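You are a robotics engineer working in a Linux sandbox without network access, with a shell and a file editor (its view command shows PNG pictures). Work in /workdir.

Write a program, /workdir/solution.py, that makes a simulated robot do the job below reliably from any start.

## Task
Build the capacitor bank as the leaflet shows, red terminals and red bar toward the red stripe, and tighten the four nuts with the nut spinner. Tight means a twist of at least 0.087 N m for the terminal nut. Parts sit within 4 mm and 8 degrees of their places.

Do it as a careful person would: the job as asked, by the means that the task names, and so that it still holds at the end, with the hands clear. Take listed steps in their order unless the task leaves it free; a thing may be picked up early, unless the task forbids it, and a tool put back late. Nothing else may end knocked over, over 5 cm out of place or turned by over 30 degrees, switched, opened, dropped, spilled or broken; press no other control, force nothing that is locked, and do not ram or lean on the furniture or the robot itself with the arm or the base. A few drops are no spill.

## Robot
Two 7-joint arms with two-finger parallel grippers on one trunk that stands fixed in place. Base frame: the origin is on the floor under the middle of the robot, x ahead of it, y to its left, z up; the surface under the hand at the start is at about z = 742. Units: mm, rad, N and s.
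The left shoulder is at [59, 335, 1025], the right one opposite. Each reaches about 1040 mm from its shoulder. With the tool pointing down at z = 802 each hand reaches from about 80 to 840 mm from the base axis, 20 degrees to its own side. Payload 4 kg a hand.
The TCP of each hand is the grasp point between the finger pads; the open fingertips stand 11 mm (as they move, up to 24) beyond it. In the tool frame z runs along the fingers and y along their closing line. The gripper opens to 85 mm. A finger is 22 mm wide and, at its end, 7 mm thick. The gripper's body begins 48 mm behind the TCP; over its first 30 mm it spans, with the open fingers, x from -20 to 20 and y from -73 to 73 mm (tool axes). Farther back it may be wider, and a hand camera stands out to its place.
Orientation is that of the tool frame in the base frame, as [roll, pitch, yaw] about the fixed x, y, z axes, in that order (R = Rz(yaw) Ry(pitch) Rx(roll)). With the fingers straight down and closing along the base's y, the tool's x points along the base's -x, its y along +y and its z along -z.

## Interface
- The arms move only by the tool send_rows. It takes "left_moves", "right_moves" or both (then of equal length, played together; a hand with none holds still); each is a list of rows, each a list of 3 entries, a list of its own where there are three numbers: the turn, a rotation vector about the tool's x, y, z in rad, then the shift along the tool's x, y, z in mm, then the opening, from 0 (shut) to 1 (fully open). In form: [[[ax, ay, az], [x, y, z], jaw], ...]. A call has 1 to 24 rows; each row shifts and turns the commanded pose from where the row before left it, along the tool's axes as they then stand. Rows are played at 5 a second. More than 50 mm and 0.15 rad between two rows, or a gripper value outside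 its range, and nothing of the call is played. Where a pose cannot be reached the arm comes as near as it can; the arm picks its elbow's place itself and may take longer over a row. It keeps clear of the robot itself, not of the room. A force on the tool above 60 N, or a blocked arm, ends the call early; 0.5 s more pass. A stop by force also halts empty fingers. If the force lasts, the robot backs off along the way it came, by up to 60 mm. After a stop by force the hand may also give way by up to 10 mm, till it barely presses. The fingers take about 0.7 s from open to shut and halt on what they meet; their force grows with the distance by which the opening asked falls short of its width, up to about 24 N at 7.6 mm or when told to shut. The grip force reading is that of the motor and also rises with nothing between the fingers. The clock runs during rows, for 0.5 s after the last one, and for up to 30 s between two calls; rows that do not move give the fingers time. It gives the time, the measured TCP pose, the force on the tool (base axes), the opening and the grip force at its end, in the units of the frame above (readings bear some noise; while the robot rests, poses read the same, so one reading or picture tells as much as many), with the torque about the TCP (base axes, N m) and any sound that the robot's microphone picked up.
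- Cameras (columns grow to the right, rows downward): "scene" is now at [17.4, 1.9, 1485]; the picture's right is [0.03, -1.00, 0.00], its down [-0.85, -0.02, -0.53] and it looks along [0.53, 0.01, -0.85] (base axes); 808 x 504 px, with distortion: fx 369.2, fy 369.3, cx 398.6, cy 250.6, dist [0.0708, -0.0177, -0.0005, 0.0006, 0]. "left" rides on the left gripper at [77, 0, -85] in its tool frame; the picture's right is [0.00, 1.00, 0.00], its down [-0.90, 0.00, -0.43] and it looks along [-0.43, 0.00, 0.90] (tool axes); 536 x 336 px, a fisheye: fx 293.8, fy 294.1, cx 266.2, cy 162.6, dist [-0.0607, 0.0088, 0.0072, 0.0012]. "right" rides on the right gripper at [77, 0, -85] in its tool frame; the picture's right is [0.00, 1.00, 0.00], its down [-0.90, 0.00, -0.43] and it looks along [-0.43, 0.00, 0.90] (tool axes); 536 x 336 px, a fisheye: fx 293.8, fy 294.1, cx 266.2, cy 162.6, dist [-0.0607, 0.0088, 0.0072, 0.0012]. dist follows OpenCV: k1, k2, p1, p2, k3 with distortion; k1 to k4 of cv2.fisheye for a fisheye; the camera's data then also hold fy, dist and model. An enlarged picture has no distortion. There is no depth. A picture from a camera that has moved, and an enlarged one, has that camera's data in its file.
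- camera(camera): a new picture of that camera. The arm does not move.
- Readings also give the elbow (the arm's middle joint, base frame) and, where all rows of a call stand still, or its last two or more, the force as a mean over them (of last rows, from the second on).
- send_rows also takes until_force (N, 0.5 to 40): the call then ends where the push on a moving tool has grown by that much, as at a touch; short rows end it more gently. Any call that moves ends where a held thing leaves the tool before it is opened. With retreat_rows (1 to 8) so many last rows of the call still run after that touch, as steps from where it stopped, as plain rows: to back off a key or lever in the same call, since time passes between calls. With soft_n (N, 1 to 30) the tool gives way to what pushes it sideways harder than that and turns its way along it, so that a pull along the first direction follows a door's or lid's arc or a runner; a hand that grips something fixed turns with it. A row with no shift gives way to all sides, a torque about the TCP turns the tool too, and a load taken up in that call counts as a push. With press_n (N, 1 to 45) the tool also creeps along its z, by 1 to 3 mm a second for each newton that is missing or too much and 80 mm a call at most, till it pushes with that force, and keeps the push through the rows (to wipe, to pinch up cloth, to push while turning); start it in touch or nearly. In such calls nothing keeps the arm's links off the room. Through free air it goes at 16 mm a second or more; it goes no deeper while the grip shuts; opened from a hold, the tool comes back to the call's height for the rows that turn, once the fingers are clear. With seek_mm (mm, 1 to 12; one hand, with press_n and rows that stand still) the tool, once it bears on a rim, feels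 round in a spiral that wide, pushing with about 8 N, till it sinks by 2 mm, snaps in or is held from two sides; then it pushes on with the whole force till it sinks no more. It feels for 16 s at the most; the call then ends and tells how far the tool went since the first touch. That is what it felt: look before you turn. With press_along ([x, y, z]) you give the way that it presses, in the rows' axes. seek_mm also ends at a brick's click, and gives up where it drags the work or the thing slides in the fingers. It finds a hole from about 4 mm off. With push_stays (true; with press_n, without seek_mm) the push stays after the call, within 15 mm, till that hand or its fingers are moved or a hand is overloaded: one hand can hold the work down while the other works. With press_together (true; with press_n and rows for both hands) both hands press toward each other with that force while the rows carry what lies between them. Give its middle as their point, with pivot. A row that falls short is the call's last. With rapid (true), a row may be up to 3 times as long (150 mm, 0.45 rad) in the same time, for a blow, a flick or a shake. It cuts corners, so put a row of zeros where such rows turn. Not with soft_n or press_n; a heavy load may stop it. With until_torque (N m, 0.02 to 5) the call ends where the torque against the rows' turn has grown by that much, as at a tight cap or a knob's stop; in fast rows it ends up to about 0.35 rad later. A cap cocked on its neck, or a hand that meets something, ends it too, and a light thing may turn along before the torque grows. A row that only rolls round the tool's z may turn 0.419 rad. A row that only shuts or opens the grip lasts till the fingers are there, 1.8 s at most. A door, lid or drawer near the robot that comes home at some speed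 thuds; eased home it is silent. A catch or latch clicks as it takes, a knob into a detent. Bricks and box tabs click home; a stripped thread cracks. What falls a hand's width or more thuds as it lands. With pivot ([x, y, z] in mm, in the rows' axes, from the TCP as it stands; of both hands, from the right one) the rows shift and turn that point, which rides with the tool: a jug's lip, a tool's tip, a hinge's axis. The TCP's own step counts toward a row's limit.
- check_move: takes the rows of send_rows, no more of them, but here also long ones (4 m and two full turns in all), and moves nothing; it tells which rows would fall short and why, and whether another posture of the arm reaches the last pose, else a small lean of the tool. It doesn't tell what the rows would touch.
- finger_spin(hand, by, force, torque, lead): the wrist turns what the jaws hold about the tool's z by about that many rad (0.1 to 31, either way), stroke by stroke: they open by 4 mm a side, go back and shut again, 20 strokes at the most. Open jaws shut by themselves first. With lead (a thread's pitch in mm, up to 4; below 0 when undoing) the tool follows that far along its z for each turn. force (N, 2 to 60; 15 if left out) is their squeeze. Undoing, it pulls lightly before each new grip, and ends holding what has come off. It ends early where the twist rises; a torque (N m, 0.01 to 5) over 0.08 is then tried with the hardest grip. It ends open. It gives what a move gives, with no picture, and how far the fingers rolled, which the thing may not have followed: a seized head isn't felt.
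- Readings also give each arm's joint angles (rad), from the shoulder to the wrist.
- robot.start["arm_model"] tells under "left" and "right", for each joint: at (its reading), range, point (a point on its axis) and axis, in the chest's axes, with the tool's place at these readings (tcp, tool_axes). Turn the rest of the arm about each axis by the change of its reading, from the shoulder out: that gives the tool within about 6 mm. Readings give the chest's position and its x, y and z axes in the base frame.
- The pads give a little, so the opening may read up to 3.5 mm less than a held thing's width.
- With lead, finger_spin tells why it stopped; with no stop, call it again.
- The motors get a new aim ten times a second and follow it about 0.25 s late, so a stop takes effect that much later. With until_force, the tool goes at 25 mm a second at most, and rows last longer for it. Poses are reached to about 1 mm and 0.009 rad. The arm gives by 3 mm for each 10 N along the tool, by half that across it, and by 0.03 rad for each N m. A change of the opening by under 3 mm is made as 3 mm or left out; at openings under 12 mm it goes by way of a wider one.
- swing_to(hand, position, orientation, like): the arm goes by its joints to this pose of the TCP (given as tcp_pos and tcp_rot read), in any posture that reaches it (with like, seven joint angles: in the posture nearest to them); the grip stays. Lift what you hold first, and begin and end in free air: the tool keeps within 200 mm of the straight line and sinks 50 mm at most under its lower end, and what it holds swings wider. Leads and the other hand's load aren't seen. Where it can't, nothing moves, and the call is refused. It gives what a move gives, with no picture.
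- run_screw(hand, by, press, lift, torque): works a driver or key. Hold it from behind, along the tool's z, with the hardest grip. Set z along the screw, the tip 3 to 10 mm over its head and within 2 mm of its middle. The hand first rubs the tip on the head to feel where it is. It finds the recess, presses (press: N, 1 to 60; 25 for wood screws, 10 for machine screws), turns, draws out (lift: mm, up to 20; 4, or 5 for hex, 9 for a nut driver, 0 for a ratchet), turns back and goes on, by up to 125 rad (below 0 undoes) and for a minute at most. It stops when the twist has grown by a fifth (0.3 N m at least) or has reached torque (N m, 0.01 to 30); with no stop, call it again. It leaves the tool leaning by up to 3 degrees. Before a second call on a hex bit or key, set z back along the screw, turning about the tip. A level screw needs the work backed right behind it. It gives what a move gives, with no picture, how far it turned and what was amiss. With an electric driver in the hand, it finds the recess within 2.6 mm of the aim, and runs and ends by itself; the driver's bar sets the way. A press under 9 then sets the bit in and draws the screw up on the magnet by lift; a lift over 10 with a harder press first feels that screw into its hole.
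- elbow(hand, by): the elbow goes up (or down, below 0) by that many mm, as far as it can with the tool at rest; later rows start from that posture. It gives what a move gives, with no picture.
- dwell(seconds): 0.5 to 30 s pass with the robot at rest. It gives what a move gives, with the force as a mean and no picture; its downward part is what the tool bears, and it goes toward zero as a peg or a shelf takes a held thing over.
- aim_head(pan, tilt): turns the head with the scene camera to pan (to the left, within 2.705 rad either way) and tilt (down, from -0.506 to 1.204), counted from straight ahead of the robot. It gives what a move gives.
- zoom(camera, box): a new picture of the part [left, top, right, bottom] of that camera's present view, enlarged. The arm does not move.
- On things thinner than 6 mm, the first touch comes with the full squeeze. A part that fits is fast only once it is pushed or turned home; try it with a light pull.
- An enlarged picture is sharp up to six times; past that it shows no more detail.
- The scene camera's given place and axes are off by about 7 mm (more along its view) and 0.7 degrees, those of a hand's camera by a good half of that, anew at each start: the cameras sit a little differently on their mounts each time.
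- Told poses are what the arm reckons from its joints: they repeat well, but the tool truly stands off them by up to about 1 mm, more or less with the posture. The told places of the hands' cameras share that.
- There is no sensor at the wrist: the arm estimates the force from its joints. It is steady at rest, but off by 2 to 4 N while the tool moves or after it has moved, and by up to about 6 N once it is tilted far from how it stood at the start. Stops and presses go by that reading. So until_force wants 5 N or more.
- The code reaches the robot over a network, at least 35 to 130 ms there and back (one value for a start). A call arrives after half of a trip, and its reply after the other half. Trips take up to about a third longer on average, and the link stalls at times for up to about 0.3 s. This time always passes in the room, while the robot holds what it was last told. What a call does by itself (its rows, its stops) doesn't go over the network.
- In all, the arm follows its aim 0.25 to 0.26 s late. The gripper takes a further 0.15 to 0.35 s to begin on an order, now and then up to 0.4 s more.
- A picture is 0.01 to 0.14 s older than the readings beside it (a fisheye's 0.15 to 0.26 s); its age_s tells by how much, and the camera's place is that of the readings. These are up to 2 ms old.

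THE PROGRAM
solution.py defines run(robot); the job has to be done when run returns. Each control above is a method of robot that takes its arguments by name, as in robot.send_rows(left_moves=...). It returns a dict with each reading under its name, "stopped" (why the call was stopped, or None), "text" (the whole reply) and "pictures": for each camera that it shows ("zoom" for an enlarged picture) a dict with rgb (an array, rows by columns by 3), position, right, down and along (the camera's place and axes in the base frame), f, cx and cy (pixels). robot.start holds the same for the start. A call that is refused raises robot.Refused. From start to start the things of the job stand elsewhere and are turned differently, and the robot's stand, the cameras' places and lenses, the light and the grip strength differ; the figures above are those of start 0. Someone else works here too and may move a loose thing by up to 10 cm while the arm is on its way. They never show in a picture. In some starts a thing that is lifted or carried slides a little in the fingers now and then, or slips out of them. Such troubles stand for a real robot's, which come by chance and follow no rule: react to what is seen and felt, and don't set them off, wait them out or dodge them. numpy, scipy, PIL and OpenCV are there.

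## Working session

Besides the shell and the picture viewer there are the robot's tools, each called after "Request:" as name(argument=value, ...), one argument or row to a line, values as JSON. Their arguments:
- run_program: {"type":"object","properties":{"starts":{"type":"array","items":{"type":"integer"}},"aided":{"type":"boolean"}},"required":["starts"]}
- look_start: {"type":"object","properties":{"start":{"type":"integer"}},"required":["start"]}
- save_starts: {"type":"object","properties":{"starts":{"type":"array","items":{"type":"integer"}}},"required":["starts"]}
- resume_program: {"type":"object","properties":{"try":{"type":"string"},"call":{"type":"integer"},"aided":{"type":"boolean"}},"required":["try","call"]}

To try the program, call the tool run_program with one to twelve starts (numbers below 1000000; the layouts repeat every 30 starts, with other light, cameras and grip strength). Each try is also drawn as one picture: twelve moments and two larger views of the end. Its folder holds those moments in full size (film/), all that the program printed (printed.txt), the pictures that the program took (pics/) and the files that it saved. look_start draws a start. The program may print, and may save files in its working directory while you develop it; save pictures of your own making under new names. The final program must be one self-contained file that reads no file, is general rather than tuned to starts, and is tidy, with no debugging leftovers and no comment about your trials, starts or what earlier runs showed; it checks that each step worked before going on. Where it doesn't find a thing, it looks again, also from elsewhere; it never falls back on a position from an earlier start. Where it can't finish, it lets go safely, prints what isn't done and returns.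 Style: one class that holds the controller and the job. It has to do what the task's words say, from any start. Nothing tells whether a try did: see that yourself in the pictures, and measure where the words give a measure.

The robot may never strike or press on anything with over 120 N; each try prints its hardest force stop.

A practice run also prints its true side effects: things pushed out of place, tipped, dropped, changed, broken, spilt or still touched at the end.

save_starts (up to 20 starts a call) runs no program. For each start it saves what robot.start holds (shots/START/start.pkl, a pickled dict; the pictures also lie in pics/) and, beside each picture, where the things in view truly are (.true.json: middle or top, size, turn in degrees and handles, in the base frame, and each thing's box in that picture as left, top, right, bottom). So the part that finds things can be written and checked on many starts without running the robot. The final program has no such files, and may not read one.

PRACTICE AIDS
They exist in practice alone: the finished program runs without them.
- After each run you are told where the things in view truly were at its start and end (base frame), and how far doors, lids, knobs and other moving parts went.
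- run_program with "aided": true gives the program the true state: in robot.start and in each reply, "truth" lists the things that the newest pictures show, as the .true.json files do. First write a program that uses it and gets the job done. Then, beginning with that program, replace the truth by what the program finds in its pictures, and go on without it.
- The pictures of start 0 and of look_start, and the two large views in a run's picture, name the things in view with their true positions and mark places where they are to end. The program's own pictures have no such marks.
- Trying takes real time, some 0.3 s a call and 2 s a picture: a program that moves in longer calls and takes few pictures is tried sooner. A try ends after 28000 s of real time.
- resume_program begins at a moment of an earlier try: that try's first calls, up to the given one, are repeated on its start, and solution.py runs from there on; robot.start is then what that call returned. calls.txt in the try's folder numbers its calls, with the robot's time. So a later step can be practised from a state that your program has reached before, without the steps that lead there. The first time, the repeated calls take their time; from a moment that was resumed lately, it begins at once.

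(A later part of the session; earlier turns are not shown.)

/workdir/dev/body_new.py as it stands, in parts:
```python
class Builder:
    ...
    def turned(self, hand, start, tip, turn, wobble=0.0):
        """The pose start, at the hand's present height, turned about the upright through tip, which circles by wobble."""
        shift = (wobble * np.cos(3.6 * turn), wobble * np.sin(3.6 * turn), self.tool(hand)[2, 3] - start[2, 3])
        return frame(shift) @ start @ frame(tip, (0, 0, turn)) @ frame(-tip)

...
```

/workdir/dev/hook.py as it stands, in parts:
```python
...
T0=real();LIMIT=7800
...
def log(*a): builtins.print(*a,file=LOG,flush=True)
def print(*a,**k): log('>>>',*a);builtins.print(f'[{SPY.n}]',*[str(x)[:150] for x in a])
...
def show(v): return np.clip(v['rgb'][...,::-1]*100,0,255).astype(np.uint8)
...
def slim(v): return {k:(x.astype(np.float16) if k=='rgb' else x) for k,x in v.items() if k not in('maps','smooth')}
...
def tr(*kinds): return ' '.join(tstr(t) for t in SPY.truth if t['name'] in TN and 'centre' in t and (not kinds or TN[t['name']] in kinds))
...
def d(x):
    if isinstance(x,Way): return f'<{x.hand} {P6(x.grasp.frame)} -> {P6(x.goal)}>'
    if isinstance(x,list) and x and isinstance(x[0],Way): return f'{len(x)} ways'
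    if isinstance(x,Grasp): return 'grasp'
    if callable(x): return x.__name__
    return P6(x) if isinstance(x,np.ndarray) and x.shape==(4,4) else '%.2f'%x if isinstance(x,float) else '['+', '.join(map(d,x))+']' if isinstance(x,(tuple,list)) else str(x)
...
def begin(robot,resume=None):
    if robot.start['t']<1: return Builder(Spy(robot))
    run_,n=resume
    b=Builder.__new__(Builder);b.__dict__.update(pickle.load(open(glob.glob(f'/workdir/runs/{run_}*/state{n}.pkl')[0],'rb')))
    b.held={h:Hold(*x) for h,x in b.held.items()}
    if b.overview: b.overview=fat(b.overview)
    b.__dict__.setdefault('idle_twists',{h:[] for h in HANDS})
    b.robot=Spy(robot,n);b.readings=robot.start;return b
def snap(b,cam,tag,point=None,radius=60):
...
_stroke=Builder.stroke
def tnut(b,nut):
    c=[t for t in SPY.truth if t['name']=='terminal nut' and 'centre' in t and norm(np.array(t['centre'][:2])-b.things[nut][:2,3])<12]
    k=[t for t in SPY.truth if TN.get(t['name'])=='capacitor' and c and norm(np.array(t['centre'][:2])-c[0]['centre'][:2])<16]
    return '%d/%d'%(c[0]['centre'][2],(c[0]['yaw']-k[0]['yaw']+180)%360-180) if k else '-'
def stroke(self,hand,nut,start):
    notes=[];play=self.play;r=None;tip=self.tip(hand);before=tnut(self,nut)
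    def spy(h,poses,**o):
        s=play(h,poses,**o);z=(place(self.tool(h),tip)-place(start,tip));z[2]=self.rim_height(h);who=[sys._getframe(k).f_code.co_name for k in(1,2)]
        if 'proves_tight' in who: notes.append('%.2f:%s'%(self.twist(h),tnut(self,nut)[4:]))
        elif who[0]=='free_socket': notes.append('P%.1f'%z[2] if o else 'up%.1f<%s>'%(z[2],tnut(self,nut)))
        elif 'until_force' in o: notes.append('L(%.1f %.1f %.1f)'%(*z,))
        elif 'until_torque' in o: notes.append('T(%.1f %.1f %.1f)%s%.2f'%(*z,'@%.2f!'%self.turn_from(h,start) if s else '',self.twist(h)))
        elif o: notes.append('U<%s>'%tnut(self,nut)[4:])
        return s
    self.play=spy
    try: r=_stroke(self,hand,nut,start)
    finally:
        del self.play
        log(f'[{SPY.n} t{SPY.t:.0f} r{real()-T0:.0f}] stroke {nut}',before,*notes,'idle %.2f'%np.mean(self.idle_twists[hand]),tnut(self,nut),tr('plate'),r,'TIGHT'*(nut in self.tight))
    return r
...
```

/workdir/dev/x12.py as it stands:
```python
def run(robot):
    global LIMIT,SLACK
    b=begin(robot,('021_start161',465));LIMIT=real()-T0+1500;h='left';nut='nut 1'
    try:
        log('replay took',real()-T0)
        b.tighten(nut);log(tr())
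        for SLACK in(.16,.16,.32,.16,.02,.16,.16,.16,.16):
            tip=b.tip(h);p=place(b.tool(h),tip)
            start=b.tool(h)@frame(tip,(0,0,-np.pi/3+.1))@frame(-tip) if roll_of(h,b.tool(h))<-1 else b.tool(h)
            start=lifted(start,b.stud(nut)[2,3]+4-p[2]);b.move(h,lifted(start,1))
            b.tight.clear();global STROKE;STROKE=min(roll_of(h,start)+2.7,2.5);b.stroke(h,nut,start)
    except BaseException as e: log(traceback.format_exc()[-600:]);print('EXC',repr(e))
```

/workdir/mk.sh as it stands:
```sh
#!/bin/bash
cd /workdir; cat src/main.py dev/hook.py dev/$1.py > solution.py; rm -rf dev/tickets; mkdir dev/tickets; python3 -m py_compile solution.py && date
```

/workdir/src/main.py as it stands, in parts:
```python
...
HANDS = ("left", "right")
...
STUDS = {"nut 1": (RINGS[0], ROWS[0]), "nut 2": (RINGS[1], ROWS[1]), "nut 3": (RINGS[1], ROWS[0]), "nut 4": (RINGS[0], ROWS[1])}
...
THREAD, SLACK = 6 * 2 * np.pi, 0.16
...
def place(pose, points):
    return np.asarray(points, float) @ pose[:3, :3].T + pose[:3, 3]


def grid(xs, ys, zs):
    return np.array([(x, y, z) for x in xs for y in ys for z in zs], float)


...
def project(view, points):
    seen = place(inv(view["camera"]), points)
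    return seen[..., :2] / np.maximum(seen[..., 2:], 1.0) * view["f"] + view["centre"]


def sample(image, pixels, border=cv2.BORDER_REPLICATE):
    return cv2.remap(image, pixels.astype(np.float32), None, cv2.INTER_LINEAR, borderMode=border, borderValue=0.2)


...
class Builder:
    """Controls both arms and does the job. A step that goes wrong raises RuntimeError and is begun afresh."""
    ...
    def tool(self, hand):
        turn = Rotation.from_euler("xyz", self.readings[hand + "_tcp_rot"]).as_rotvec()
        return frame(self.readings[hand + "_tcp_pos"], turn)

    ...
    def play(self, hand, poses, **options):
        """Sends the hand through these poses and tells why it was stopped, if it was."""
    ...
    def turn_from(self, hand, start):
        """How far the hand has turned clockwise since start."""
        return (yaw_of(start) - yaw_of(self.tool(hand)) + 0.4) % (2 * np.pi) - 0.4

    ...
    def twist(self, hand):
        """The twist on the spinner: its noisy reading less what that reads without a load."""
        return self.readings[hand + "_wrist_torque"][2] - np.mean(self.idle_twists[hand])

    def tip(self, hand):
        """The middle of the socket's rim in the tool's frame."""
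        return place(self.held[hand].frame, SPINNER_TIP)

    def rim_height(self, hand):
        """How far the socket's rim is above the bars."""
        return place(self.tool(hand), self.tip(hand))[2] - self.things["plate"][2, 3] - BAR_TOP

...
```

```bash
cd /workdir && sed -n 1320,1600p src/main.py; cat dev/mock.py
```

```text
                self.settle(hand, lifted(before, 45))
                if self.approach(hand, before) < 2:
                    self.settle(hand, before)
                    self.grip(hand, 0)
                    self.play(hand, between(self.tool(hand), after, 5, 0.03))
                    self.grip(hand, 64)
                self.move(hand, lifted(self.tool(hand), 55), 15)
        raise RuntimeError(f"the {name} stands turned in its ring")

    # The nut spinner: one hand, the server, picks it up by its collar; the other, the driver, takes its handle from behind.

    def drives(self, hand):
        return hand in self.held and self.held[hand].name == "spinner" and self.held[hand].frame[2, 0] > 0.7

    def serving_pose(self, server, back=0.0):
        """The server's level pose while the spinner, socket down and beside the bank, changes hands; or that many mm behind it."""
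        y = -80 if self.things["plate"][1, 3] > -25 else 30
        return backed(downward(410, y, TABLE + 288, SIDE[server] * np.radians(100)) @ frame(turn=(0, -np.pi / 2, 0)), back)

    def waiting_pose(self, server):
        """The server's downward pose before and after that, clear of the driver."""
        return self.serving_pose(server, 250) @ frame(turn=(0, np.pi / 2, 0))

    def hand_over(self, taker, grasp, goal):
        """Shuts the taker's fingers on the spinner at goal; only if they have it, the other hand lets go and draws back."""
        giver = other_hand(taker)
        if self.approach(taker, goal) > 5:
            raise RuntimeError("the fingers met something on their way to the spinner")
        self.settle(taker, goal)
        if abs(self.grip(taker, 0) - grasp.width) > 4:
            raise RuntimeError("the spinner did not change hands")
        self.held[taker] = Hold(self.held.pop(giver).name, inv(grasp.frame), self.width(taker))
        self.grip(giver, grasp.opening)
        self.move(giver, backed(self.tool(giver), 70), 20)

    def take_spinner(self):
        """Gets the spinner into the driver's hand, and returns that hand."""
        for hand in filter(self.drives, HANDS):
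            return hand
        distance = {hand: bearing(hand, self.things["plate"][:3, 3])[0] for hand in HANDS}
        driver = "left" if distance["left"] < max(590, distance["right"]) else "right"
        server = other_hand(driver)
        self.fetch("spinner", [Way(server, GRASPS["spinner"][0], self.waiting_pose(server))])
        self.travel(server, self.waiting_pose(server))
        self.move(server, self.serving_pose(server))
        spinner = self.tool(server) @ self.check_hold(server)
        grasp = min(DRIVING_GRASPS, key=lambda option: abs(roll_of(driver, spinner @ option.frame)))
        self.opening[driver] = grasp.opening
        self.travel(driver, backed(spinner @ grasp.frame, 75))
        self.move(driver, backed(spinner @ grasp.frame, 75))
        self.hand_over(driver, grasp, spinner @ grasp.frame)
        self.move(server, self.waiting_pose(server))
        self.park(server)
        return driver

    def give_spinner_back(self, driver):
        """Hands the spinner back to the server, which lays it where it lay or, if it cannot reach there, aside."""
        server, grasp = other_hand(driver), GRASPS["spinner"][0]
        spinner = self.serving_pose(server) @ inv(grasp.frame)
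        self.use(driver)
        self.travel(driver, spinner @ inv(self.held[driver].frame))
        self.move(driver, spinner @ inv(self.check_hold(driver)))
        self.opening[server] = grasp.opening
        self.travel(server, self.waiting_pose(server))
        self.move(server, self.serving_pose(server, 70))
        self.hand_over(server, grasp, self.serving_pose(server))
        self.park(driver)
        self.move(server, self.waiting_pose(server))
        if ease_of(server, self.spinner_home @ grasp.frame) > 0:
            self.put_down(server, self.spinner_home)
        else:
            self.lay_aside(server)

    def lay_spinner_back(self):
        """Sees to it that the spinner lies where it lay."""
        for hand in filter(self.drives, HANDS):
            self.give_spinner_back(hand)
        for _ in range(3):
            self.find("spinner")
            miss = inv(self.spinner_home) @ self.things["spinner"]
            if norm(miss[:3, 3]) < 25 and abs(yaw_of(miss)) < 0.25:
                return
            self.put_down(self.fetch("spinner", ways_to("spinner", [self.spinner_home])).hand, self.spinner_home)
        raise RuntimeError("the spinner is not back in its place")

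    # Tightening

    def note_idle_twist(self, hand):
        self.idle_twists[hand].append(self.readings[hand + "_wrist_torque"][2])

    def twist(self, hand):
        """The twist on the spinner: its noisy reading less what that reads without a load."""
        return self.readings[hand + "_wrist_torque"][2] - np.mean(self.idle_twists[hand])

    def tip(self, hand):
        """The middle of the socket's rim in the tool's frame."""
        return place(self.held[hand].frame, SPINNER_TIP)

    def rim_height(self, hand):
        """How far the socket's rim is above the bars."""
        return place(self.tool(hand), self.tip(hand))[2] - self.things["plate"][2, 3] - BAR_TOP

    def gap(self, nut):
        """How far a nut is still above its bar, going by how far it has been turned."""
        return max(THREAD - self.turned[nut], 0) / (2 * np.pi)

    def feel_length(self, hand):
        """Sets the socket on the red bar's tab, to feel how far the spinner stands out; pictures do not show that well."""
        tab = place(self.seats("red bar")[0], TAB_TIP)
        self.travel(hand, rolled(hand, tab, WOUND_ROLL, self.tip(hand)))
        self.check_hold(hand)
        goal = rolled(hand, tab, WOUND_ROLL, self.tip(hand))
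        self.move(hand, lifted(goal, 18), 15)
        if self.approach(hand, lifted(goal, -15), 6, 3) < 1:
            raise RuntimeError("the socket did not meet the bar's tab")
        self.play(hand, [self.tool(hand)] * 4, press_n=PUSH)
        longer = self.rim_height(hand) - TAB_TIP[2] + BAR_THICKNESS
        self.held[hand] = self.held[hand]._replace(frame=frame((0, 0, longer)) @ self.held[hand].frame)

    def proves_tight(self, hand, nut, start):
        """Turns on in small steps until the twist's mean is clearly high or low; it takes more to believe it of a nut that is not yet due."""
        twists = []
        while len(twists) < 30 and self.turn_from(hand, start) < STROKE + 0.2:
            self.turn(hand, self.tip(hand), 0.04, 0.1, press_n=PUSH + 3)
            twists.append(self.twist(hand))
            early = self.turned[nut] + self.turn_from(hand, start) < THREAD + 0.3
            if len(twists) >= 7 and np.mean(twists[-7:]) > TIGHT + 0.12 * early:
                return True
            if len(twists) >= 4 and np.mean(twists[-4:]) < 0.1:
                break
        return False

    def draw_off(self, hand):
        """Lifts the socket off the nut, rocking it within its play: while it bears on the nut's corners, it takes the bank along.

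        Two pictures tell whether the bank has stayed down; if not, it is set down again.
        """
        tip, parts = self.tip(hand), np.linspace(0, 1, 22)[1:]
        for turn in (-SLACK, -0.08, 0.16, -0.08) + (-0.12, 0.24, -0.12) * 3:
            self.turn(hand, tip, turn, 0.1, press_n=PUSH)
            bottom = self.tool(hand)
            socket = place(bottom, tip)
            before = self.look(hand, socket, 40)
            self.play(hand, [lifted(bottom, 4 + 13 * part) @ frame(tip, (0, 0, 0.07 * np.sin(6 * np.pi * part))) @ frame(-tip) for part in parts])
            if rise_between(before, self.look(hand, socket, 40), socket) < 3:
                return
            self.play(hand, between(self.tool(hand), bottom, 4, 1))
        raise RuntimeError("the socket does not come off the nut")

    def stroke(self, hand, nut, start):
        """Sets the socket on the nut and turns until the stroke ends or the nut is tight; tells whether the socket sat as it should.

        If it stands on the nut, it circles a little to find the flats; till then it turns a loose nut by friction.
        """
        self.approach(hand, lifted(start, -13), 5, 2)
        for _ in range(5):
            left, wobble = STROKE - self.turn_from(hand, start), 1.2 * (self.rim_height(hand) > NUT_HEIGHT / 2)
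            if nut not in self.tight and left > 0.2:
                limit = float(np.clip(TIGHT + 0.04 - self.twist(hand), 0.1, 0.4))
                if self.turn(hand, self.tip(hand), left, 0.25, wobble, press_n=PUSH, until_torque=limit) and self.proves_tight(hand, nut, start):
                    self.tight.append(nut)
        self.turned[nut] += self.turn_from(hand, start) - SLACK
        rim = self.rim_height(hand)
        self.draw_off(hand)
        self.play(hand, between(self.tool(hand), lifted(self.tool(hand), 8), 8, 1))
        self.note_idle_twist(hand)
        return abs(rim) < 2 or (self.gap(nut) > 0 and abs(rim - self.gap(nut) - NUT_HEIGHT) < 2)

    def tighten(self, nut):
        """Runs a started nut down with the spinner until it is tight, measuring nut and spinner anew every few strokes."""
        if nut not in self.mounted:
            self.start_nut(nut)
        hand = self.take_spinner()
        self.use(hand)
        for _ in range(8):
            self.feel_length(hand)
            self.things[nut][2, 3] = self.things["plate"][2, 3] + BAR_TOP + self.gap(nut)
            if not self.sees(hand, rolled(hand, self.things[nut][:3, 3], WOUND_ROLL, self.tip(hand)), [nut]):
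                self.mounted.remove(nut)
                raise RuntimeError(f"the {nut} is not seen on its stud")
            self.check_hold(hand)
            start = rolled(hand, np.r_[self.things[nut][:2, 3], self.stud(nut)[2, 3] + 4], WOUND_ROLL, self.tip(hand))
            self.travel(hand, start)
            for height in (15, 10, 6, 3):
                self.move(hand, lifted(start, height))
                self.note_idle_twist(hand)
            for _ in range(5):
                sound = self.stroke(hand, nut, start)
                if nut in self.tight:
                    return
                if not sound:
                    break
                self.turn(hand, self.tip(hand), -self.turn_from(hand, start), 0.38)
                self.move(hand, lifted(start, 1))
                self.note_idle_twist(hand)
        self.give_spinner_back(hand)
        raise RuntimeError(f"the {nut} would not get tight")

    # The job

    def prepare(self):
        """Looks over the table, fits both hands' cameras to the empty plate, and the head's camera to theirs."""
        for hand in reversed(HANDS):
            self.find("plate", [hand])
        self.survey()
        position, camera = self.things["plate"][:3, 3], self.overview["camera"]
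        score, glimpse = search(self.overview, "plate", position[:2] - 25, position[:2] + 25, position[2])[0]
        if score > 0.45:
            self.correction["scene"] = inv(camera) @ frame(position - glimpse[:3, 3]) @ camera
            self.survey()

    def clear_hands(self):
        """Takes both hands aside, empty ones first, and has them lay down whatever they hold but the spinner's handle."""
        for hand in HANDS:
            if hand not in self.held and self.tool(hand)[2, 3] < PARKED - 10:
                if not self.opening[hand]:
                    self.grip(hand, self.width(hand) + 10)
                self.play(hand, between(self.tool(hand), backed(self.tool(hand), 70), 20, 0.13))
        for hand in sorted(HANDS, key=lambda each: (each in self.held, -self.tool(each)[2, 2])):
            if self.tool(hand)[2, 2] > -0.9 and self.tool(hand)[2, 3] > CRUISE + 40:
                self.move(hand, self.waiting_pose(hand))
            self.park(hand)
        for hand in HANDS:
            if hand in self.held and not self.drives(hand):
                self.lay_aside(hand)

    def finish(self):
        """Leaves both hands empty and clear of everything."""
        self.clear_hands()
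        if self.held:
            self.lay_spinner_back()
        for hand in HANDS:
            self.park(hand)

    def attempt(self, trials, step, *arguments):
        """Tries a step, beginning afresh after each trouble; tells whether it worked."""
        for trial in range(trials):
            try:
                if trial:
                    self.clear_hands()
                if trial and step not in (self.prepare, self.finish):
                    self.find("plate")
                step(*arguments)
                return True
            except (RuntimeError, self.robot.Refused) as trouble:
                print("Trouble:", trouble)
        return False

    def work(self):
        steps = [("finding the plate", 4, self.prepare)]
        steps += [(f"mounting the {name}", 8, self.install, name) for name in CAPACITORS + ("barrier",) + BARS]
        steps += [(f"starting {nut}", 8, self.start_nut, nut) for nut in STUDS]
        straightening = [(f"straightening the {name}", 2, self.straighten, name) for name in CAPACITORS]
        steps += straightening + [(f"tightening {nut}", 8, self.tighten, nut) for nut in STUDS]
        steps += [("laying the spinner back", 8, self.lay_spinner_back)] + straightening
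        while steps and self.attempt(*steps[0][1:]):
            steps.pop(0)
        undone = [step[0] for step in steps] + ([] if self.attempt(4, self.finish) else ["clearing the hands"])
        print("Not done: " + "; ".join(undone) if undone else "The bank is built and its four nuts are tight.")


def run(robot):
    Builder(robot).work()
# kinematic mock of the world: exercises the job's logic, with slips and falls, without pictures
import sys,traceback,collections
sys.path[:0]=['/workdir/src','/workdir/dev']
import main,lay,warnings;warnings.simplefilter('ignore')
from main import *
KN={'capacitor clamp plate':'plate','brown stud capacitor':'capacitor','cream insulating barrier':'barrier','red bus bar':'red bar','blue bus bar':'blue bar','wooden peg holder':'holder','nut spinner':'spinner','capacitor bank leaflet':'leaflet'}
class Refused(Exception): pass
class O:
    def __init__(s,kind,pose): s.kind=kind;s.pose=pose;s.fallen=False;s.on=False;s.gap=None
    k=property(lambda s:'fallen '*s.fallen+s.kind)
class R:
    Refused=Refused
    def __init__(s,layout,seed,slip,shake=0):
        s.rng=np.random.default_rng(seed);s.slip=slip;s.o=[];s.log=collections.Counter();s.t=0
        for t in lay.things(layout):
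            if t['name'] in KN:
                k=KN[t['name']];T=flat(*t['centre'][:2],742,np.radians(t['yaw']))
                if k=='leaflet': T=T@flat(0,-96,0)
                elif k=='spinner': T=T@flat(-19.5,0,0)
                elif shake and k!='holder' and k!='plate': T=T@flat(0,0,0,s.rng.uniform(-3.14,3.14))
                elif shake and k=='plate': T=T@flat(0,0,0,s.rng.uniform(-3.14,3.14))
                s.o.append(O(k,T@lying(k)))
        s.plate=s.one('plate').pose;s.home=s.one('spinner').pose.copy()
        s.o+=[O('nut',s.one('holder').pose@flat(x,0,PEG_TOP,s.rng.uniform(0,6))) for x in PEGS]
        s.T={'left':downward(478,259,1083,np.pi),'right':downward(440,-135,1050,np.pi)};s.w={h:85. for h in HANDS};s.has={};s.n=0;s.tw=0;s.start=s.rd()
        L=dict(cx=266,cy=162,f=293,dist=[0],rgb=np.zeros((336,536,3)));s.start['pictures']=dict(left=L,right=L,scene=L)
    def one(s,k): return next(o for o in s.o if o.kind==k)
    def rd(s,stop=None):
        s.n+=1;r={'stopped':stop}
        if s.n>12000: raise SystemError('endless')
        for h in HANDS:
            r[h+'_tcp_pos']=s.T[h][:3,3]+s.rng.normal(size=3)*.05;r[h+'_tcp_rot']=Rotation.from_matrix(s.T[h][:3,:3]).as_euler('xyz');r[h+'_width']=s.w[h];r[h+'_wrist_torque']=[0,0,s.tw+s.rng.normal()*.07]
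        return r
    def seats(s,o):
        P=s.plate
        return {'capacitor':[P@flat(x,0,5) for x in RINGS],'barrier':[P@flat(0,0,85)],'red bar':[P@flat(0,-11,90.3)],'blue bar':[P@flat(0,11,90.3)],'nut':[P@flat(*xy,100) for xy in STUDS.values()]}.get(o.kind,[])
    def seat(s,o): return next((S for S in s.seats(o) if apart(S,o.pose)<2.5 and not o.fallen),None)
    def nut_under(s,o):
        tip=place(o.pose,SPINNER_TIP);return next((n for n in s.o if n.kind=='nut' and n.on and norm(n.pose[:2,3]-tip[:2])<2.2 and tip[2]<848),None)
    def depth(s,o):
        if o.kind=='spinner' and s.nut_under(o): return 835.2-place(o.pose,SPINNER_TIP)[2]
        if o.kind=='spinner' and norm(place(o.pose,SPINNER_TIP)[:2]-place(s.plate,(0,-16.2,0))[:2])<5: return 858.8-place(o.pose,SPINNER_TIP)[2]
        if o.kind=='spinner' and any(n.kind=='nut' and n.on and norm(n.pose[:2,3]-place(o.pose,SPINNER_TIP)[:2])<8 for n in s.o): return 840-place(o.pose,SPINNER_TIP)[2]
        S=s.seat(o)
        return S[2,3]-o.pose[2,3] if S is not None else 742-place(o.pose,solid_points(SOLIDS[o.k]))[:,2].min()+(0 if o.kind!='spinner' else -3)
    def land(s,o,dropped):
        S=s.seat(o)
        if S is not None and (o.pose[2,3]-S[2,3]<4 or s.rng.random()<.5 and o.kind!='nut'):
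            o.pose=flat(*S[:3,3],yaw_of(o.pose));o.on=True;o.gap=6 if o.gap is None else o.gap;return
        if o.fallen and not dropped: o.fallen=bool(abs(o.pose[2,2])>.95)
        elif dropped and o.kind!='spinner': o.fallen=s.rng.random()<.4
        p=o.pose[:2,3].copy();yaw=yaw_of(o.pose)+(s.rng.normal()*.5 if dropped else 0);sc=10 if dropped else 0
        for i in range(400):
            q=p+s.rng.normal(size=2)*(sc+i*.5);T=flat(*q,742,yaw)@lying(o.kind)
            if min(clearance(place(T,solid_points(SOLIDS[o.k])),x.pose,SOLIDS[x.k]).min() for x in s.o if x is not o and all(x is not y[0] for y in s.has.values()))>1: break
        if i and not dropped: s.log['put on something: '+o.kind]+=1
        o.pose=T
    def jaws(s,h,want):
        if h in s.has:
            if want>s.w[h]:
                o,rel=s.has.pop(h)
                if rel is not None and not any(x[0] is o for x in s.has.values()): s.land(o,False)
                s.w[h]=want
            return
        if want<s.w[h]-3 and want<1:
            for o in s.o:
                if o.on:
                    if o.kind=='nut' and norm((o.pose-s.T[h])[:2,3])<4 and s.T[h][2,3]<875: s.has[h]=o,None;s.w[h]=10.1;return
                    if o.kind=='capacitor' and apart(o.pose,s.T[h])<4 and s.T[h][2,3]<850: s.has[h]=o,None;s.w[h]=50;return
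                    continue
                for g in GRASPS.get(o.k,[])+MAKESHIFT_GRASPS.get(o.k,[])+(DRIVING_GRASPS if o.kind=='spinner' else []):
                    d=inv(o.pose@g.frame)@s.T[h]
                    if norm(d[:3,3])<4 and (norm(turn_of(d))<.15 or o.kind=='spinner' and abs(norm(turn_of(d))-np.pi)<.15): s.has[h]=o,inv(s.T[h])@o.pose;s.w[h]=g.width;return
        s.w[h]=want
    def put(s,h,T):
        old=s.T[h];s.T[h]=T;spin=wrap(yaw_of(old)-yaw_of(T))
        if h in s.has:
            o,rel=s.has[h]
            if rel is not None: o.pose=T@rel
            elif o.kind=='capacitor': s.turn_cap(o,-spin)
            n=o.kind=='spinner' and s.nut_under(o)
            if n and place(o.pose,SPINNER_TIP)[2]<838 and spin>0:
                n.gap-=spin/2/np.pi;s.tw=max(0,-n.gap*2*np.pi*.25);n.pose[2,3]=835+max(n.gap,0)
                if s.tw>.1: s.turn_cap(min((c for c in s.o if c.kind=='capacitor'),key=lambda c:apart(c.pose,n.pose)),-.004)
            elif not n or spin<-.1: s.tw=0
    def turn_cap(s,c,a):
        D=c.pose@flat(0,0,0,a)@inv(c.pose)
        for o in s.o:
            if o.on and o.kind=='nut' and apart(o.pose,c.pose)<15: o.pose=D@o.pose
        c.pose=D@c.pose
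    def check(s,h):
        T=s.T[h];who=' '.join(f.name for f in traceback.extract_stack() if f.filename.endswith('main.py') and f.name not in('work','attempt','call','play','follow','move'))
        if posture(h,T)[0]>734 or posture(h,T)[0]<240: s.log[f'span {who}']+=1
        P=place(T,solid_points(gripper_solids(s.w[h])))
        if P[:,2].min()<742: s.log['table '+who]+=1
        mine=s.has.get(h,[None])[0]
        for o in s.o:
            if o is not mine and 'hand_over' not in who and norm(o.pose[:2,3]-T[:2,3])<330 and clearance(P,o.pose,SOLIDS[o.k]).min()<-1: s.log[f'hit {o.k}: {who}']+=1
        g=other_hand(h)
        if clearance(P,s.T[g],gripper_solids(s.w[g])).min()<3: s.log['other hand '+who]+=1
    def slips(s,h):
        if h in s.has and s.has[h][1] is not None and len(s.has)==1 and s.rng.random()<s.slip*(.15 if s.has[h][0].kind=='spinner' else 1):
            o,_=s.has.pop(h);s.land(o,True);s.w[h]=0;s.log['slip']+=1;return f'stopped in row 1 ({h} hand): the held thing left the tool'
    def send_rows(s,left_moves=None,right_moves=None,**opt):
        h,rows=('left',left_moves) if left_moves else('right',right_moves);assert 1<=len(rows)<=24
        stop=None;s.t+=.6+.2*len(rows)*(2 if opt else 1);C=s.T[h].copy()
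        for i,(a,t,j) in enumerate(rows):
            assert norm(t)<=50 and 0<=j<=1 and(norm(a)<=.15 or norm(a[:2])<.02 and norm(t)<2 and norm(a)<.419),(a,t)
            s.jaws(h,j*85);C=C@frame(t,a);s.put(h,C)
            o,rel=s.has.get(h,(None,None))
            if rel is not None and len(s.has)==1:
                d=s.depth(o)
                if 'press_n' in opt and abs(d)<20 or 'until_force' in opt and d>0:
                    C=lifted(C,d);s.put(h,C)
                    if 'until_force' in opt: stop='touch';break
            if 'until_torque' in opt and s.tw>.15: stop='torque';break
            if i%3==0 or i==len(rows)-1: s.check(h)
            if not opt and norm(t)>2 and i==len(rows)//2:
                stop=s.slips(h)
                if stop: break
        return s.rd(stop)
    def swing_to(s,hand,position,orientation,like):
        assert np.isfinite(like).all()
        s.t+=3;s.put(hand,frame(position,Rotation.from_euler('xyz',orientation).as_rotvec()));s.check(hand);return s.rd(s.slips(hand))
    def dwell(s,seconds): s.t+=seconds+.2;return s.rd()
    def aim_head(s,**a): s.t+=1;return s.rd()
CAM=frame((17,2,1485),Rotation.from_matrix(np.array([[0,-1,0],[-.85,0,-.53],[.53,0,-.85]]).T).as_rotvec())
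class B(Builder):
    def zoom(s,camera,box):
        s.robot.log['pictures']+=1
        return dict(camera=CAM,f=369,centre=(400,250),maps={'mat':np.ones((504,808),np.float32)})
def search(view,kind,low,high,height,count=1,cell=2.):
    f=[(.9,frame((*r.rng.normal(size=2)*1.5,0))@o.pose) for o in r.o if o.k==kind and (o.pose[:2,3]>low).all() and (o.pose[:2,3]<high).all() and abs(o.pose[2,3]-lying(kind)[2,3]-height)<(7 if kind!='nut' else 3)]
    return (f+[(.1,flat(*low,height))]*count)[:count]
def locate(views,kind,guess,spread,wide,axes,blockers=()):
    cands=[o.pose for o in r.o if o.k==kind] if kind!='stud' else [c.pose@flat(0,y,96) for c in r.o if c.kind=='capacitor' and c.on for y in ROWS]
    sym={'nut':6,'stud':360,'barrier':2,'holder':2}.get(kind,1)
    for P in cands:
        if norm((P-guess)[:3,3])<max(6,3*max(wide[:3])):
            if kind=='spinner': return (P if abs(guess[2,2])<.9 or wide[3] else flat(*P[:3,3],yaw_of(P))@frame(turn=(0,.038,0))),.95
            P=min((P@flat(0,0,0,2*np.pi*i/sym) for i in range(sym)),key=lambda Q:norm(turn_of(inv(guess)@Q)))
            if norm(turn_of(inv(guess)@P))<.6: return P.copy(),.95
    return guess,.3
main.search=search;main.locate=locate;main.fit=lambda v,k,g,*a,**kw:(g,.9,np.eye(4))
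if __name__=='__main__':
    slip=float(sys.argv[1]);shake=int(sys.argv[2])
    for seed in map(int,sys.argv[3:]):
        r=R(seed%15,seed,slip,shake);b=B(r);print('---',seed)
        main.print=lambda *a:None if 'slipped' in str(a) or 'is built' in str(a) else print(*a)
        try: b.work()
        except Exception as e: print('EXC',repr(e),[(f.name,f.lineno) for f in traceback.extract_tb(e.__traceback__)][2:])
        print('calls',r.n,'t',round(r.t),'on',sum(o.on for o in r.o),'gaps',[round(float(o.gap),2) for o in r.o if o.kind=='nut' and o.gap is not None],'spinner %.0f'%apart(r.one('spinner').pose,r.home),'caps',[round(np.degrees(yaw_of(inv(r.plate)@o.pose))) for o in r.o if o.kind=='capacitor'],dict(r.log))
```

```bash
cd /workdir && python3 - <<'EOF'
s=open('dev/hook.py').read()
i=s.index('def stroke(self,hand,nut,start):')
s=s[:i]+'''RISE=[]
_rise=rise_between
def rise_between(before,after,middle):
    points=middle+grid(range(-25,26),range(-25,26),[0])[None]
    seen=sample(before['smooth'],project(before,points))
    e=np.array([abs(sample(after['smooth'],project(after,points+(0,0,rise)))-seen).mean() for rise in range(14)])
    r=_rise(before,after,middle);RISE.append('R%d(%d/%d/%d)'%(r,*(1000*e[[0,4,10]])))
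    if r>0 or SPY.n%7==0 or SAVE_ALL:
        a,b=show(before),show(after);H=min(len(a),len(b));cv2.imwrite(f'r{SPY.n:04d}_{r}.jpg',np.hstack([a[:H],b[:H]]))
        if r>0 or SAVE_ALL: pickle.dump((slim(before),slim(after),middle),open(f'r{SPY.n:04d}.pkl','wb'))
    return r
SAVE_ALL=False
def stroke(self,hand,nut,start):
    notes=[];play=self.play;r=None;tip=self.tip(hand);before=tnut(self,nut)
    def spy(h,poses,**o):
        notes.extend(RISE);RISE.clear()
        s=play(h,poses,**o);z=(place(self.tool(h),tip)-place(start,tip));z[2]=self.rim_height(h);who=[sys._getframe(k).f_code.co_name for k in(1,2)]
        if 'proves_tight' in who: notes.append('%.2f:%s'%(self.twist(h),tnut(self,nut)[4:]))
        elif who[0]=='draw_off': notes.append('up%.1f<%s>F%.0f'%(z[2],tnut(self,nut),self.readings[h+'_force'][2]))
        elif 'until_force' in o: notes.append('L(%.1f %.1f %.1f)'%(*z,))
        elif 'until_torque' in o: notes.append('T(%.1f %.1f %.1f)%s%.2f'%(*z,'@%.2f!'%self.turn_from(h,start) if s else '',self.twist(h)))
        elif o: notes.append('U%.1f<%s>%.2f'%(z[2],tnut(self,nut)[4:],self.twist(h)))
        return s
    self.play=spy
    try: r=_stroke(self,hand,nut,start)
    finally:
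        del self.play
        log(f'[{SPY.n} t{SPY.t:.0f} r{real()-T0:.0f}] stroke {nut}',before,*notes,'idle %.2f'%np.mean(self.idle_twists[hand]),tnut(self,nut),tr('plate'),'due%+d'%np.degrees(self.turned[nut]-THREAD),r,'TIGHT'*(nut in self.tight))
    return r
Builder.stroke=stroke
_feel=Builder.feel_length
def feel_length(self,hand):
    a=self.tip(hand);_feel(self,hand);log(f'   [{SPY.n}] feel_length',a,'->',self.tip(hand))
Builder.feel_length=feel_length
'''
s=s.replace("    b.__dict__.setdefault('idle_twists',{h:[] for h in HANDS})\n","    b.__dict__.setdefault('idle_twists',{h:[] for h in HANDS});b.__dict__.setdefault('turned',Counter({n:2*np.pi for n in STUDS if n in b.mounted}))\n")
open('dev/hook.py','w').write(s)
m=open('dev/mock.py').read()
m=m.replace("main.search=search;","main.rise_between=lambda *a:0;main.search=search;").replace("o.gap=6 if o.gap is None","o.gap=5 if o.gap is None").replace("return 858.8-","return 859.5-").replace("return 840-place","return 841-place")
open('dev/mock.py','w').write(m)
EOF
sed -n 780,796p src/main.py
cd dev && timeout 250 python3 -u mock.py 0 0 1; timeout 300 python3 -u mock.py 0.05 1 5
```

```text
    def cruise(self, hand):
        """The height at which the hand, and what hangs from it, passes over everything on the table."""
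        if hand not in self.held:
            return CRUISE
        hold = self.held[hand]
        return max(CRUISE, TABLE + 135 + place(hold.frame, solid_points(SOLIDS[self.kind(hold.name)]))[:, 2].max())

    def travel(self, hand, goal):
        """Takes the hand, pointing down, over everything on the table to the place above goal."""
        start, end = self.tool(hand)[:3, 3], goal[:3, 3]
        roll = np.clip(roll_of(hand, self.tool(hand)), -MOST_ROLL, MOST_ROLL)
        corners = [start] + [np.r_[point[:2], max(point[2], self.cruise(hand))] for point in (start, end)]
        poses = []
        for first, last in zip(corners, corners[1:]):
            count = int(np.ceil(norm(last - first) / 32))
            poses += [above(hand, point, point[2], roll) for point in np.linspace(first, last, count + 1)[1:]]
--- 1
calls 845 t 1695 on 9 gaps [-0.18, -0.18, -0.18, -0.18] spinner 0 caps [-4, -3] {'pictures': 192}
--- 5
calls 1095 t 2235 on 9 gaps [-0.18, -0.18, -0.18, -0.18] spinner 0 caps [-3, -3] {'pictures': 236, 'slip': 9}
```

```bash
cd /workdir && sed -i 's/    global LIMIT,SLACK/    global LIMIT,SLACK,SAVE_ALL;SAVE_ALL=True/' dev/x12.py && cat dev/x12.py && ./mk.sh x12 && ls runs | tail -30 && ls runs/021_start161* | head -50
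```

```text
def run(robot):
    global LIMIT,SLACK,SAVE_ALL;SAVE_ALL=True
    b=begin(robot,('021_start161',465));LIMIT=real()-T0+1500;h='left';nut='nut 1'
    try:
        log('replay took',real()-T0)
        b.tighten(nut);log(tr())
        for SLACK in(.16,.16,.32,.16,.02,.16,.16,.16,.16):
            tip=b.tip(h);p=place(b.tool(h),tip)
            start=b.tool(h)@frame(tip,(0,0,-np.pi/3+.1))@frame(-tip) if roll_of(h,b.tool(h))<-1 else b.tool(h)
            start=lifted(start,b.stud(nut)[2,3]+4-p[2]);b.move(h,lifted(start,1))
            b.tight.clear();global STROKE;STROKE=min(roll_of(h,start)+2.7,2.5);b.stroke(h,nut,start)
    except BaseException as e: log(traceback.format_exc()[-600:]);print('EXC',repr(e))
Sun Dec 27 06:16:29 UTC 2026
020_start43
020_start61
020_start92
020_start94
021_start150
021_start151
021_start152
021_start153
021_start154
021_start155
021_start156
021_start157
021_start158
021_start159
021_start160
021_start161
022_start161
023_start161
024_start180
024_start181
024_start182
024_start183
024_start184
024_start185
024_start186
024_start187
024_start188
024_start189
024_start190
024_start191
calls.txt
f0010_plate.jpg
f0037_plate.jpg
f0069_capacitor.jpg
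f0074_capacitor.jpg
f0084_capacitor.jpg
f0084_capacitor.pkl
f0088_plate.jpg
f0093_capacitor.jpg
f0099_capacitor.jpg
f0104_capacitor.jpg
f0109_capacitor.jpg
f0116_capacitor.jpg
f0120_plate.jpg
f0125_capacitor.jpg
f0132_capacitor.jpg
f0139_barrier.jpg
f0146_barrier.jpg
f0156_barrier.jpg
f0160_capacitor.jpg
f0162_capacitor.jpg
f0167_barrier.jpg
f0176_barrier.jpg
f0181_redbar.jpg
f0186_redbar.jpg
f0186_redbar.pkl
f0196_redbar.jpg
f0200_barrier.jpg
f0205_redbar.jpg
f0211_redbar.jpg
f0216_bluebar.jpg
f0221_bluebar.jpg
f0231_bluebar.jpg
f0235_barrier.jpg
f0240_bluebar.jpg
f0246_bluebar.jpg
f0251_holder.jpg
f0253_nut.jpg
f0258_nut.jpg
f0266_nut.jpg
f0270_stud.jpg
f0275_nut.jpg
f0292_nut.jpg
f0297_holder.jpg
f0299_nut.jpg
f0304_nut.jpg
f0314_nut.jpg
f0318_stud.jpg
f0323_nut.jpg
f0340_nut.jpg
```

Request:
resume_program(
  try="021_start161",
  call=465,
  aided=true,
)

```text
start 161: the program ran to its end; ended at 1191 s after 273 calls; force stops 0; side effects: kb driver is still touched; picture: runs/025_start161/film.png
truly, at the start (base frame, mm): capacitor clamp plate middle [476.0, -17.0, 756.0], turned -94.0 degrees; brown stud capacitor middle [480.0, 173.0, 790.0], turned 164.0 degrees; brown stud capacitor middle [650.0, 72.0, 790.0], turned 152.0 degrees; cream insulating barrier middle [363.0, -222.0, 753.0], turned -13.0 degrees; red bus bar middle [693.0, -32.0, 755.0], turned 83.0 degrees; blue bus bar middle [358.0, -41.0, 755.0], turned -92.0 degrees; terminal nut middle [577.0, 13.0, 760.0], turned -90.0 degrees; terminal nut middle [577.0, -29.0, 760.0], turned -90.0 degrees; terminal nut middle [577.0, -71.0, 760.0], turned -90.0 degrees; terminal nut middle [577.0, -113.0, 760.0], turned -90.0 degrees; nut spinner middle [555.0, -195.0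, 757.0], turned 17.0 degrees; wooden peg holder middle [577.0, -50.0, 752.0], turned -90.0 degrees; yellow test lead middle [445.0, -473.0, 744.0]; green test lead middle [335.0, -473.0, 744.0]
truly, at the end (base frame, mm): capacitor clamp plate middle [476.0, -18.0, 756.0], turned -95.0 degrees; brown stud capacitor middle [479.0, 12.0, 795.0], turned -95.0 degrees; brown stud capacitor middle [473.0, -49.0, 795.0], turned -94.0 degrees; cream insulating barrier middle [476.0, -18.0, 838.0], turned 85.0 degrees; red bus bar middle [465.0, -17.0, 846.0], turned -96.0 degrees; blue bus bar middle [487.0, -20.0, 846.0], turned 85.0 degrees; terminal nut middle [468.0, 13.0, 837.0], turned -118.0 degrees; terminal nut middle [484.0, -49.0, 843.0], turned 175.0 degrees; terminal nut middle [462.0, -48.0, 843.0], turned 120.0 degrees; terminal nut middle [490.0, 12.0, 842.0], turned -6.0 degrees; nut spinner middle [471.0, 17.0, 954.0], turned 114.0 degrees; wooden peg holder middle [577.0, -50.0, 752.0], turned -90.0 degrees; capacitor bank leaflet middle [828.0, -115.0, 874.0], turned -88.0 degrees; green test lead middle [335.0, -473.0, 744.0]; yellow test lead middle [445.0, -473.0, 744.0]
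[738] EXC SystemError('real-time limit of the trial')
```

```bash
cd /workdir && cut -c1-420 runs/025_start161/log.txt | grep -v "fit spinner" | head -70; ls runs/025_start161 | grep '^r'
```

```text
replay took 1334.5299999999988
   [469] candidates spinner at [ 536. -200.]: 1.00(535,-203,755|15) 0.61(449,-221,755|-168) spinner(555,-195,757|17,0)
[469 t736 r1344] sight left spinner [ 536.  -200.   755.3] -> True
[469 t736 r1344] plan spinner -> [0.36, <right (0.0 0.0 13.5 | 180.0 0.0 0.0) -> (366.6 -326.2 1030.0 | -180.0 0.0 -100.0)>]
[481 t767 r1392] approach right (536.4 -201.2 768.8 | 180.0 2.2 16.1) -> 0.29 F [-0.3, 1.1, 1.7] w 50.4
[486 t772 r1401] grip right 0 -> 27.10 F [0.1, 0.1, 0.9] w 27.1
[489 t774 r1408] check_hold right -> (-0.0 0.1 14.1 | -180.0 -0.2 -0.8) [134.28  -1.86  14.63]
[489 t774 r1408] pick spinner <right (0.0 0.0 13.5 | 180.0 0.0 0.0) -> (366.6 -326.2 1030.0 | -180.0 0.0 -100.0)> -> None
[494 t788 r1440] check_hold right -> (-0.0 -0.4 13.5 | -180.0 -0.5 -0.3) [134.27  -1.07  14.79]
[498 t800 r1465] approach left (411.9 -66.8 1078.5 | -179.5 -0.3 -10.2) -> -0.51 F [-0.5, 0.2, -0.2] w 55.9
[501 t804 r1472] grip left 0 -> 29.30 F [-1.1, 0.3, 0.2] w 29.3
[502 t805 r1476] grip right 56 -> 55.90 F [-1.5, 0.3, -2.9] w 55.9
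[503 t807 r1479] hand_over left grasp (411.9 -66.8 1078.5 | -179.5 -0.3 -10.2) -> None
[506 t813 r1495] take_spinner -> left
[512 t824 r1521] check_hold left -> (0.6 0.1 48.0 | -22.1 -89.5 -67.9) [  1.    -1.01 182.29]
[514 t827 r1530] approach left (461.3 -17.4 1026.5 | 180.0 0.0 119.1) 6 3 -> 17.00 F [-1.7, 0.0, 0.4] w 29.3
   [515] feel_length [  0.   -0.  182.3] -> [  1.    -1.01 184.19]
   [519] fit nut q=1.00 (467.2 13.8 839.7 | 0.0 0.0 -63.4) d=(-0.0 0.2 0.0 | 0.0 0.0 -0.5) T:nut(467,14,842|-3,0)
[519 t832 r1543] sees left (468.4 13.4 1023.9 | 180.0 0.0 122.2) [nut 1] -> True
[523 t834 r1551] check_hold left -> (0.3 0.2 49.9 | -13.3 -89.5 -76.7) [  0.63  -0.97 184.19]
[539 t861 r1637] stroke nut 1 842/88 L(1.2 -0.7 9.8) T(0.3 -0.4 8.9)-0.17 U9.0<144>-0.09 up19.1<842/146>F-0 R0(68/114/216) idle 0.04 842/146 plate(476,-17,756|-94,0) due-1495 True 
[551 t887 r1738] stroke nut 1 842/146 L(-0.3 0.2 8.6) T(-0.4 -1.4 0.0)-0.01 U-0.2<-144>-0.17 up9.0<841/-142>F-1 R1(88/111/205) idle 0.02 841/-142 plate(476,-18,756|-94,0) due-1190 True 
[562 t916 r1843] stroke nut 1 841/-142 L(-0.8 -0.9 -0.2) T(-0.4 -1.3 -0.1)0.12 U-0.1<-83>-0.05 up10.0<840/-81>F0 R1(76/105/206) idle 0.02 840/-81 plate(476,-18,756|-94,0) due-885 True 
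[573 t945 r1950] stroke nut 1 840/-81 L(-0.8 -0.6 -0.2) T(-0.2 -1.1 -0.1)-0.11 U-0.1<-23>0.01 up9.6<839/-19>F0 R0(139/191/281) idle 0.01 839/-19 plate(476,-18,756|-94,0) due-581 True 
[585 t972 r2037] stroke nut 1 839/-19 L(-0.6 -1.1 6.3) T(-0.2 -0.7 5.6)-0.20 U5.6<37>-0.12 up14.3<838/40>F1 R2(80/76/205) idle 0.00 838/40 plate(476,-18,756|-94,0) due-277 True 
[593 t985 r2075] check_hold left -> (-0.2 0.1 49.9 | 78.6 -89.4 -168.6) [ -1.52  -0.17 184.19]
[595 t989 r2085] approach left (459.3 -15.6 1028.4 | 180.0 0.0 119.1) 6 3 -> 11.90 F [0.0, 1.8, 1.3] w 28.8
   [596] feel_length [  0.63  -0.97 184.19] -> [ -1.52  -0.17 180.89]
   [600] fit nut q=1.00 (467.1 14.0 835.5 | 0.0 0.0 -54.3) d=(-0.1 -0.0 -0.0 | 0.0 0.0 9.0) T:nut(468,14,838|-54,0)
[600 t994 r2100] sees left (466.5 15.2 1016.4 | 180.0 0.0 122.2) [nut 1] -> True
[604 t996 r2108] check_hold left -> (-0.1 0.3 46.6 | 39.0 -89.6 -129.0) [ -0.8   -0.49 180.9 ]
[619 t1024 r2213] stroke nut 1 838/40 L(0.3 -0.9 5.8) T(0.3 -0.7 0.1)-0.06 U0.1<97>-0.02 up11.3<837/98>F-1 R0(97/146/237) idle -0.01 837/98 plate(476,-18,756|-94,0) due+27 True 
[637 t1054 r2320] stroke nut 1 837/98 L(0.5 -0.4 4.8) T(1.3 -0.4 0.3)@3.13!0.14 0.21:50 0.24:48 0.27:47 0.21:44 0.20:42 0.29:39 0.37:37 U0.1<38>-0.13 up11.9<837/38>F1 R1(73/101/180) idle -0.00 837/38 plate(476,-18,756|-94,0) due+213 True TIGHT
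plate(476,-18,756|-94,0) capacitor(479,13,795|-93,0) capacitor(474,-49,795|-92,0) barrier(477,-17,838|85,0) red bar(465,-17,846|-96,0) blue bar(488,-17,846|85,0) nut(468,14,837|-55,0) nut(485,-49,843|177,0) nut(463,-48,843|122,0) nut(490,12,842|-5,0) spinner(465,13,969|-139,88) holder(577,-50,752|-90,0)
[654 t1074 r2399] stroke nut 1 837/38 L(0.7 -0.2 0.2) T(0.2 -0.1 0.2)@0.17!0.00 0.25:32 0.26:32 0.30:31 0.28:29 0.40:27 0.16:25 0.35:23 U0.2<23>0.04 up9.0<837/23>F-0 R1(113/131/196) idle -0.00 837/23 plate(476,-18,756|-95,0) due+229 True TIGHT
[664 t1090 r2457] stroke nut 1 837/23 L(-0.1 0.1 4.9) T(-1.5 -2.2 4.9)-0.01 U4.8<23>-0.06 up14.5<837/23>F1 R1(78/130/252) idle -0.00 837/23 plate(476,-18,756|-95,0) due+331 False 
[681 t1112 r2542] stroke nut 1 837/23 L(-0.3 0.3 4.8) T(-0.6 0.6 0.2)@0.39!0.18 0.05:16 0.16:16 0.20:15 0.13:13 0.28:11 0.40:9 0.42:7 U0.0<8>0.04 up10.2<837/7>F1 R0(142/200/293) idle -0.00 837/7 plate(476,-18,756|-95,0) due+351 True TIGHT
[705 t1144 r2658] stroke nut 1 837/7 L(-0.3 -0.0 4.9) T(-0.7 0.0 0.2)@1.23!0.04 0.21:3 0.48:3 0.45:2 0.45:0 0.47:-2 0.44:-4 0.40:-6 U0.3<-6>-0.05 up10.2<837/-6>F1 R3(132/118/222) up4.7<837/-6>F7 U4.6<-6>0.01 up14.9<837/-6>F1 R0(60/118/236) idle 0.00 837/-6 plate(477,-18,756|-95,0) due+428 True TIGHT
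[722 t1167 r2751] stroke nut 1 837/-6 L(0.4 -0.0 4.8) T(-0.3 0.5 0.1)@1.19!-0.07 0.24:-13 0.35:-13 0.48:-14 0.36:-15 0.45:-17 0.52:-20 0.40:-22 U0.6<-21>0.19 up9.8<837/-23>F1 R0(190/228/306) idle -0.00 837/-23 plate(476,-18,756|-95,0) due+510 True TIGHT
[732 t1182 r2804] stroke nut 1 837/-23 L(0.5 -0.2 4.7) T(-1.1 -1.8 4.7)0.12 U4.7<-23>0.00 up15.0<837/-23>F1 R1(75/124/231) idle -0.00 837/-23 plate(476,-18,756|-95,0) due+549 False 
[738 t1191 r2836] stroke nut 1 837/-23 L(0.5 -0.3 5.0) T(-1.7 -1.2 4.9)0.04 U4.8<-23>0.08 idle -0.00 837/-23 plate(476,-18,756|-95,0) due+604 None 
[2]=self.rim_height(h);who=[sys._getframe(k).f_code.co_name for k in(1,2)]
  File "solution.py", line 738, in play
    stopped = self.call("send_rows", **{hand + "_moves": rows[first:first + 24]}, **options)
  File "solution.py", line 713, in call
    self.readings = getattr(self.robot, control)(**arguments)
                    ~~~~~~~~~~~~~~~~~~~~~~~~~~~~^^^^^^^^^^^^^
  File "solution.py", line 1601, in g
    if real()-T0>LIMIT: raise SystemError('real-time limit of the trial')
                        ^^^^^^^^^^^^^^^^^^^^^^^^^^^^^^^^^^^^^^^^^^^^^^^^^
SystemError: real-time limit of the trial

>>> EXC SystemError('real-time limit of the trial')
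r0538.pkl
r0538_0.jpg
r0550.pkl
r0550_1.jpg
r0561.pkl
r0561_1.jpg
r0572.pkl
r0572_0.jpg
r0584.pkl
r0584_2.jpg
r0618.pkl
r0618_0.jpg
r0636.pkl
r0636_1.jpg
r0653.pkl
r0653_1.jpg
r0663.pkl
r0663_1.jpg
r0680.pkl
r0680_0.jpg
r0697.pkl
r0697_3.jpg
r0704.pkl
r0704_0.jpg
r0721.pkl
r0721_0.jpg
r0731.pkl
r0731_1.jpg
```

```bash
cd /workdir && python3 -c "
import cv2,numpy as np
a=[cv2.imread('runs/025_start161/'+f) for f in ('r0697_3.jpg','r0584_2.jpg')]
W=min(x.shape[1] for x in a)
im=np.vstack([x[:,:W] for x in a]);print(im.shape);cv2.imwrite('/tmp/r.png',cv2.resize(im,None,fx=.7,fy=.7))"
```

```text
(1072, 1072, 3)
```

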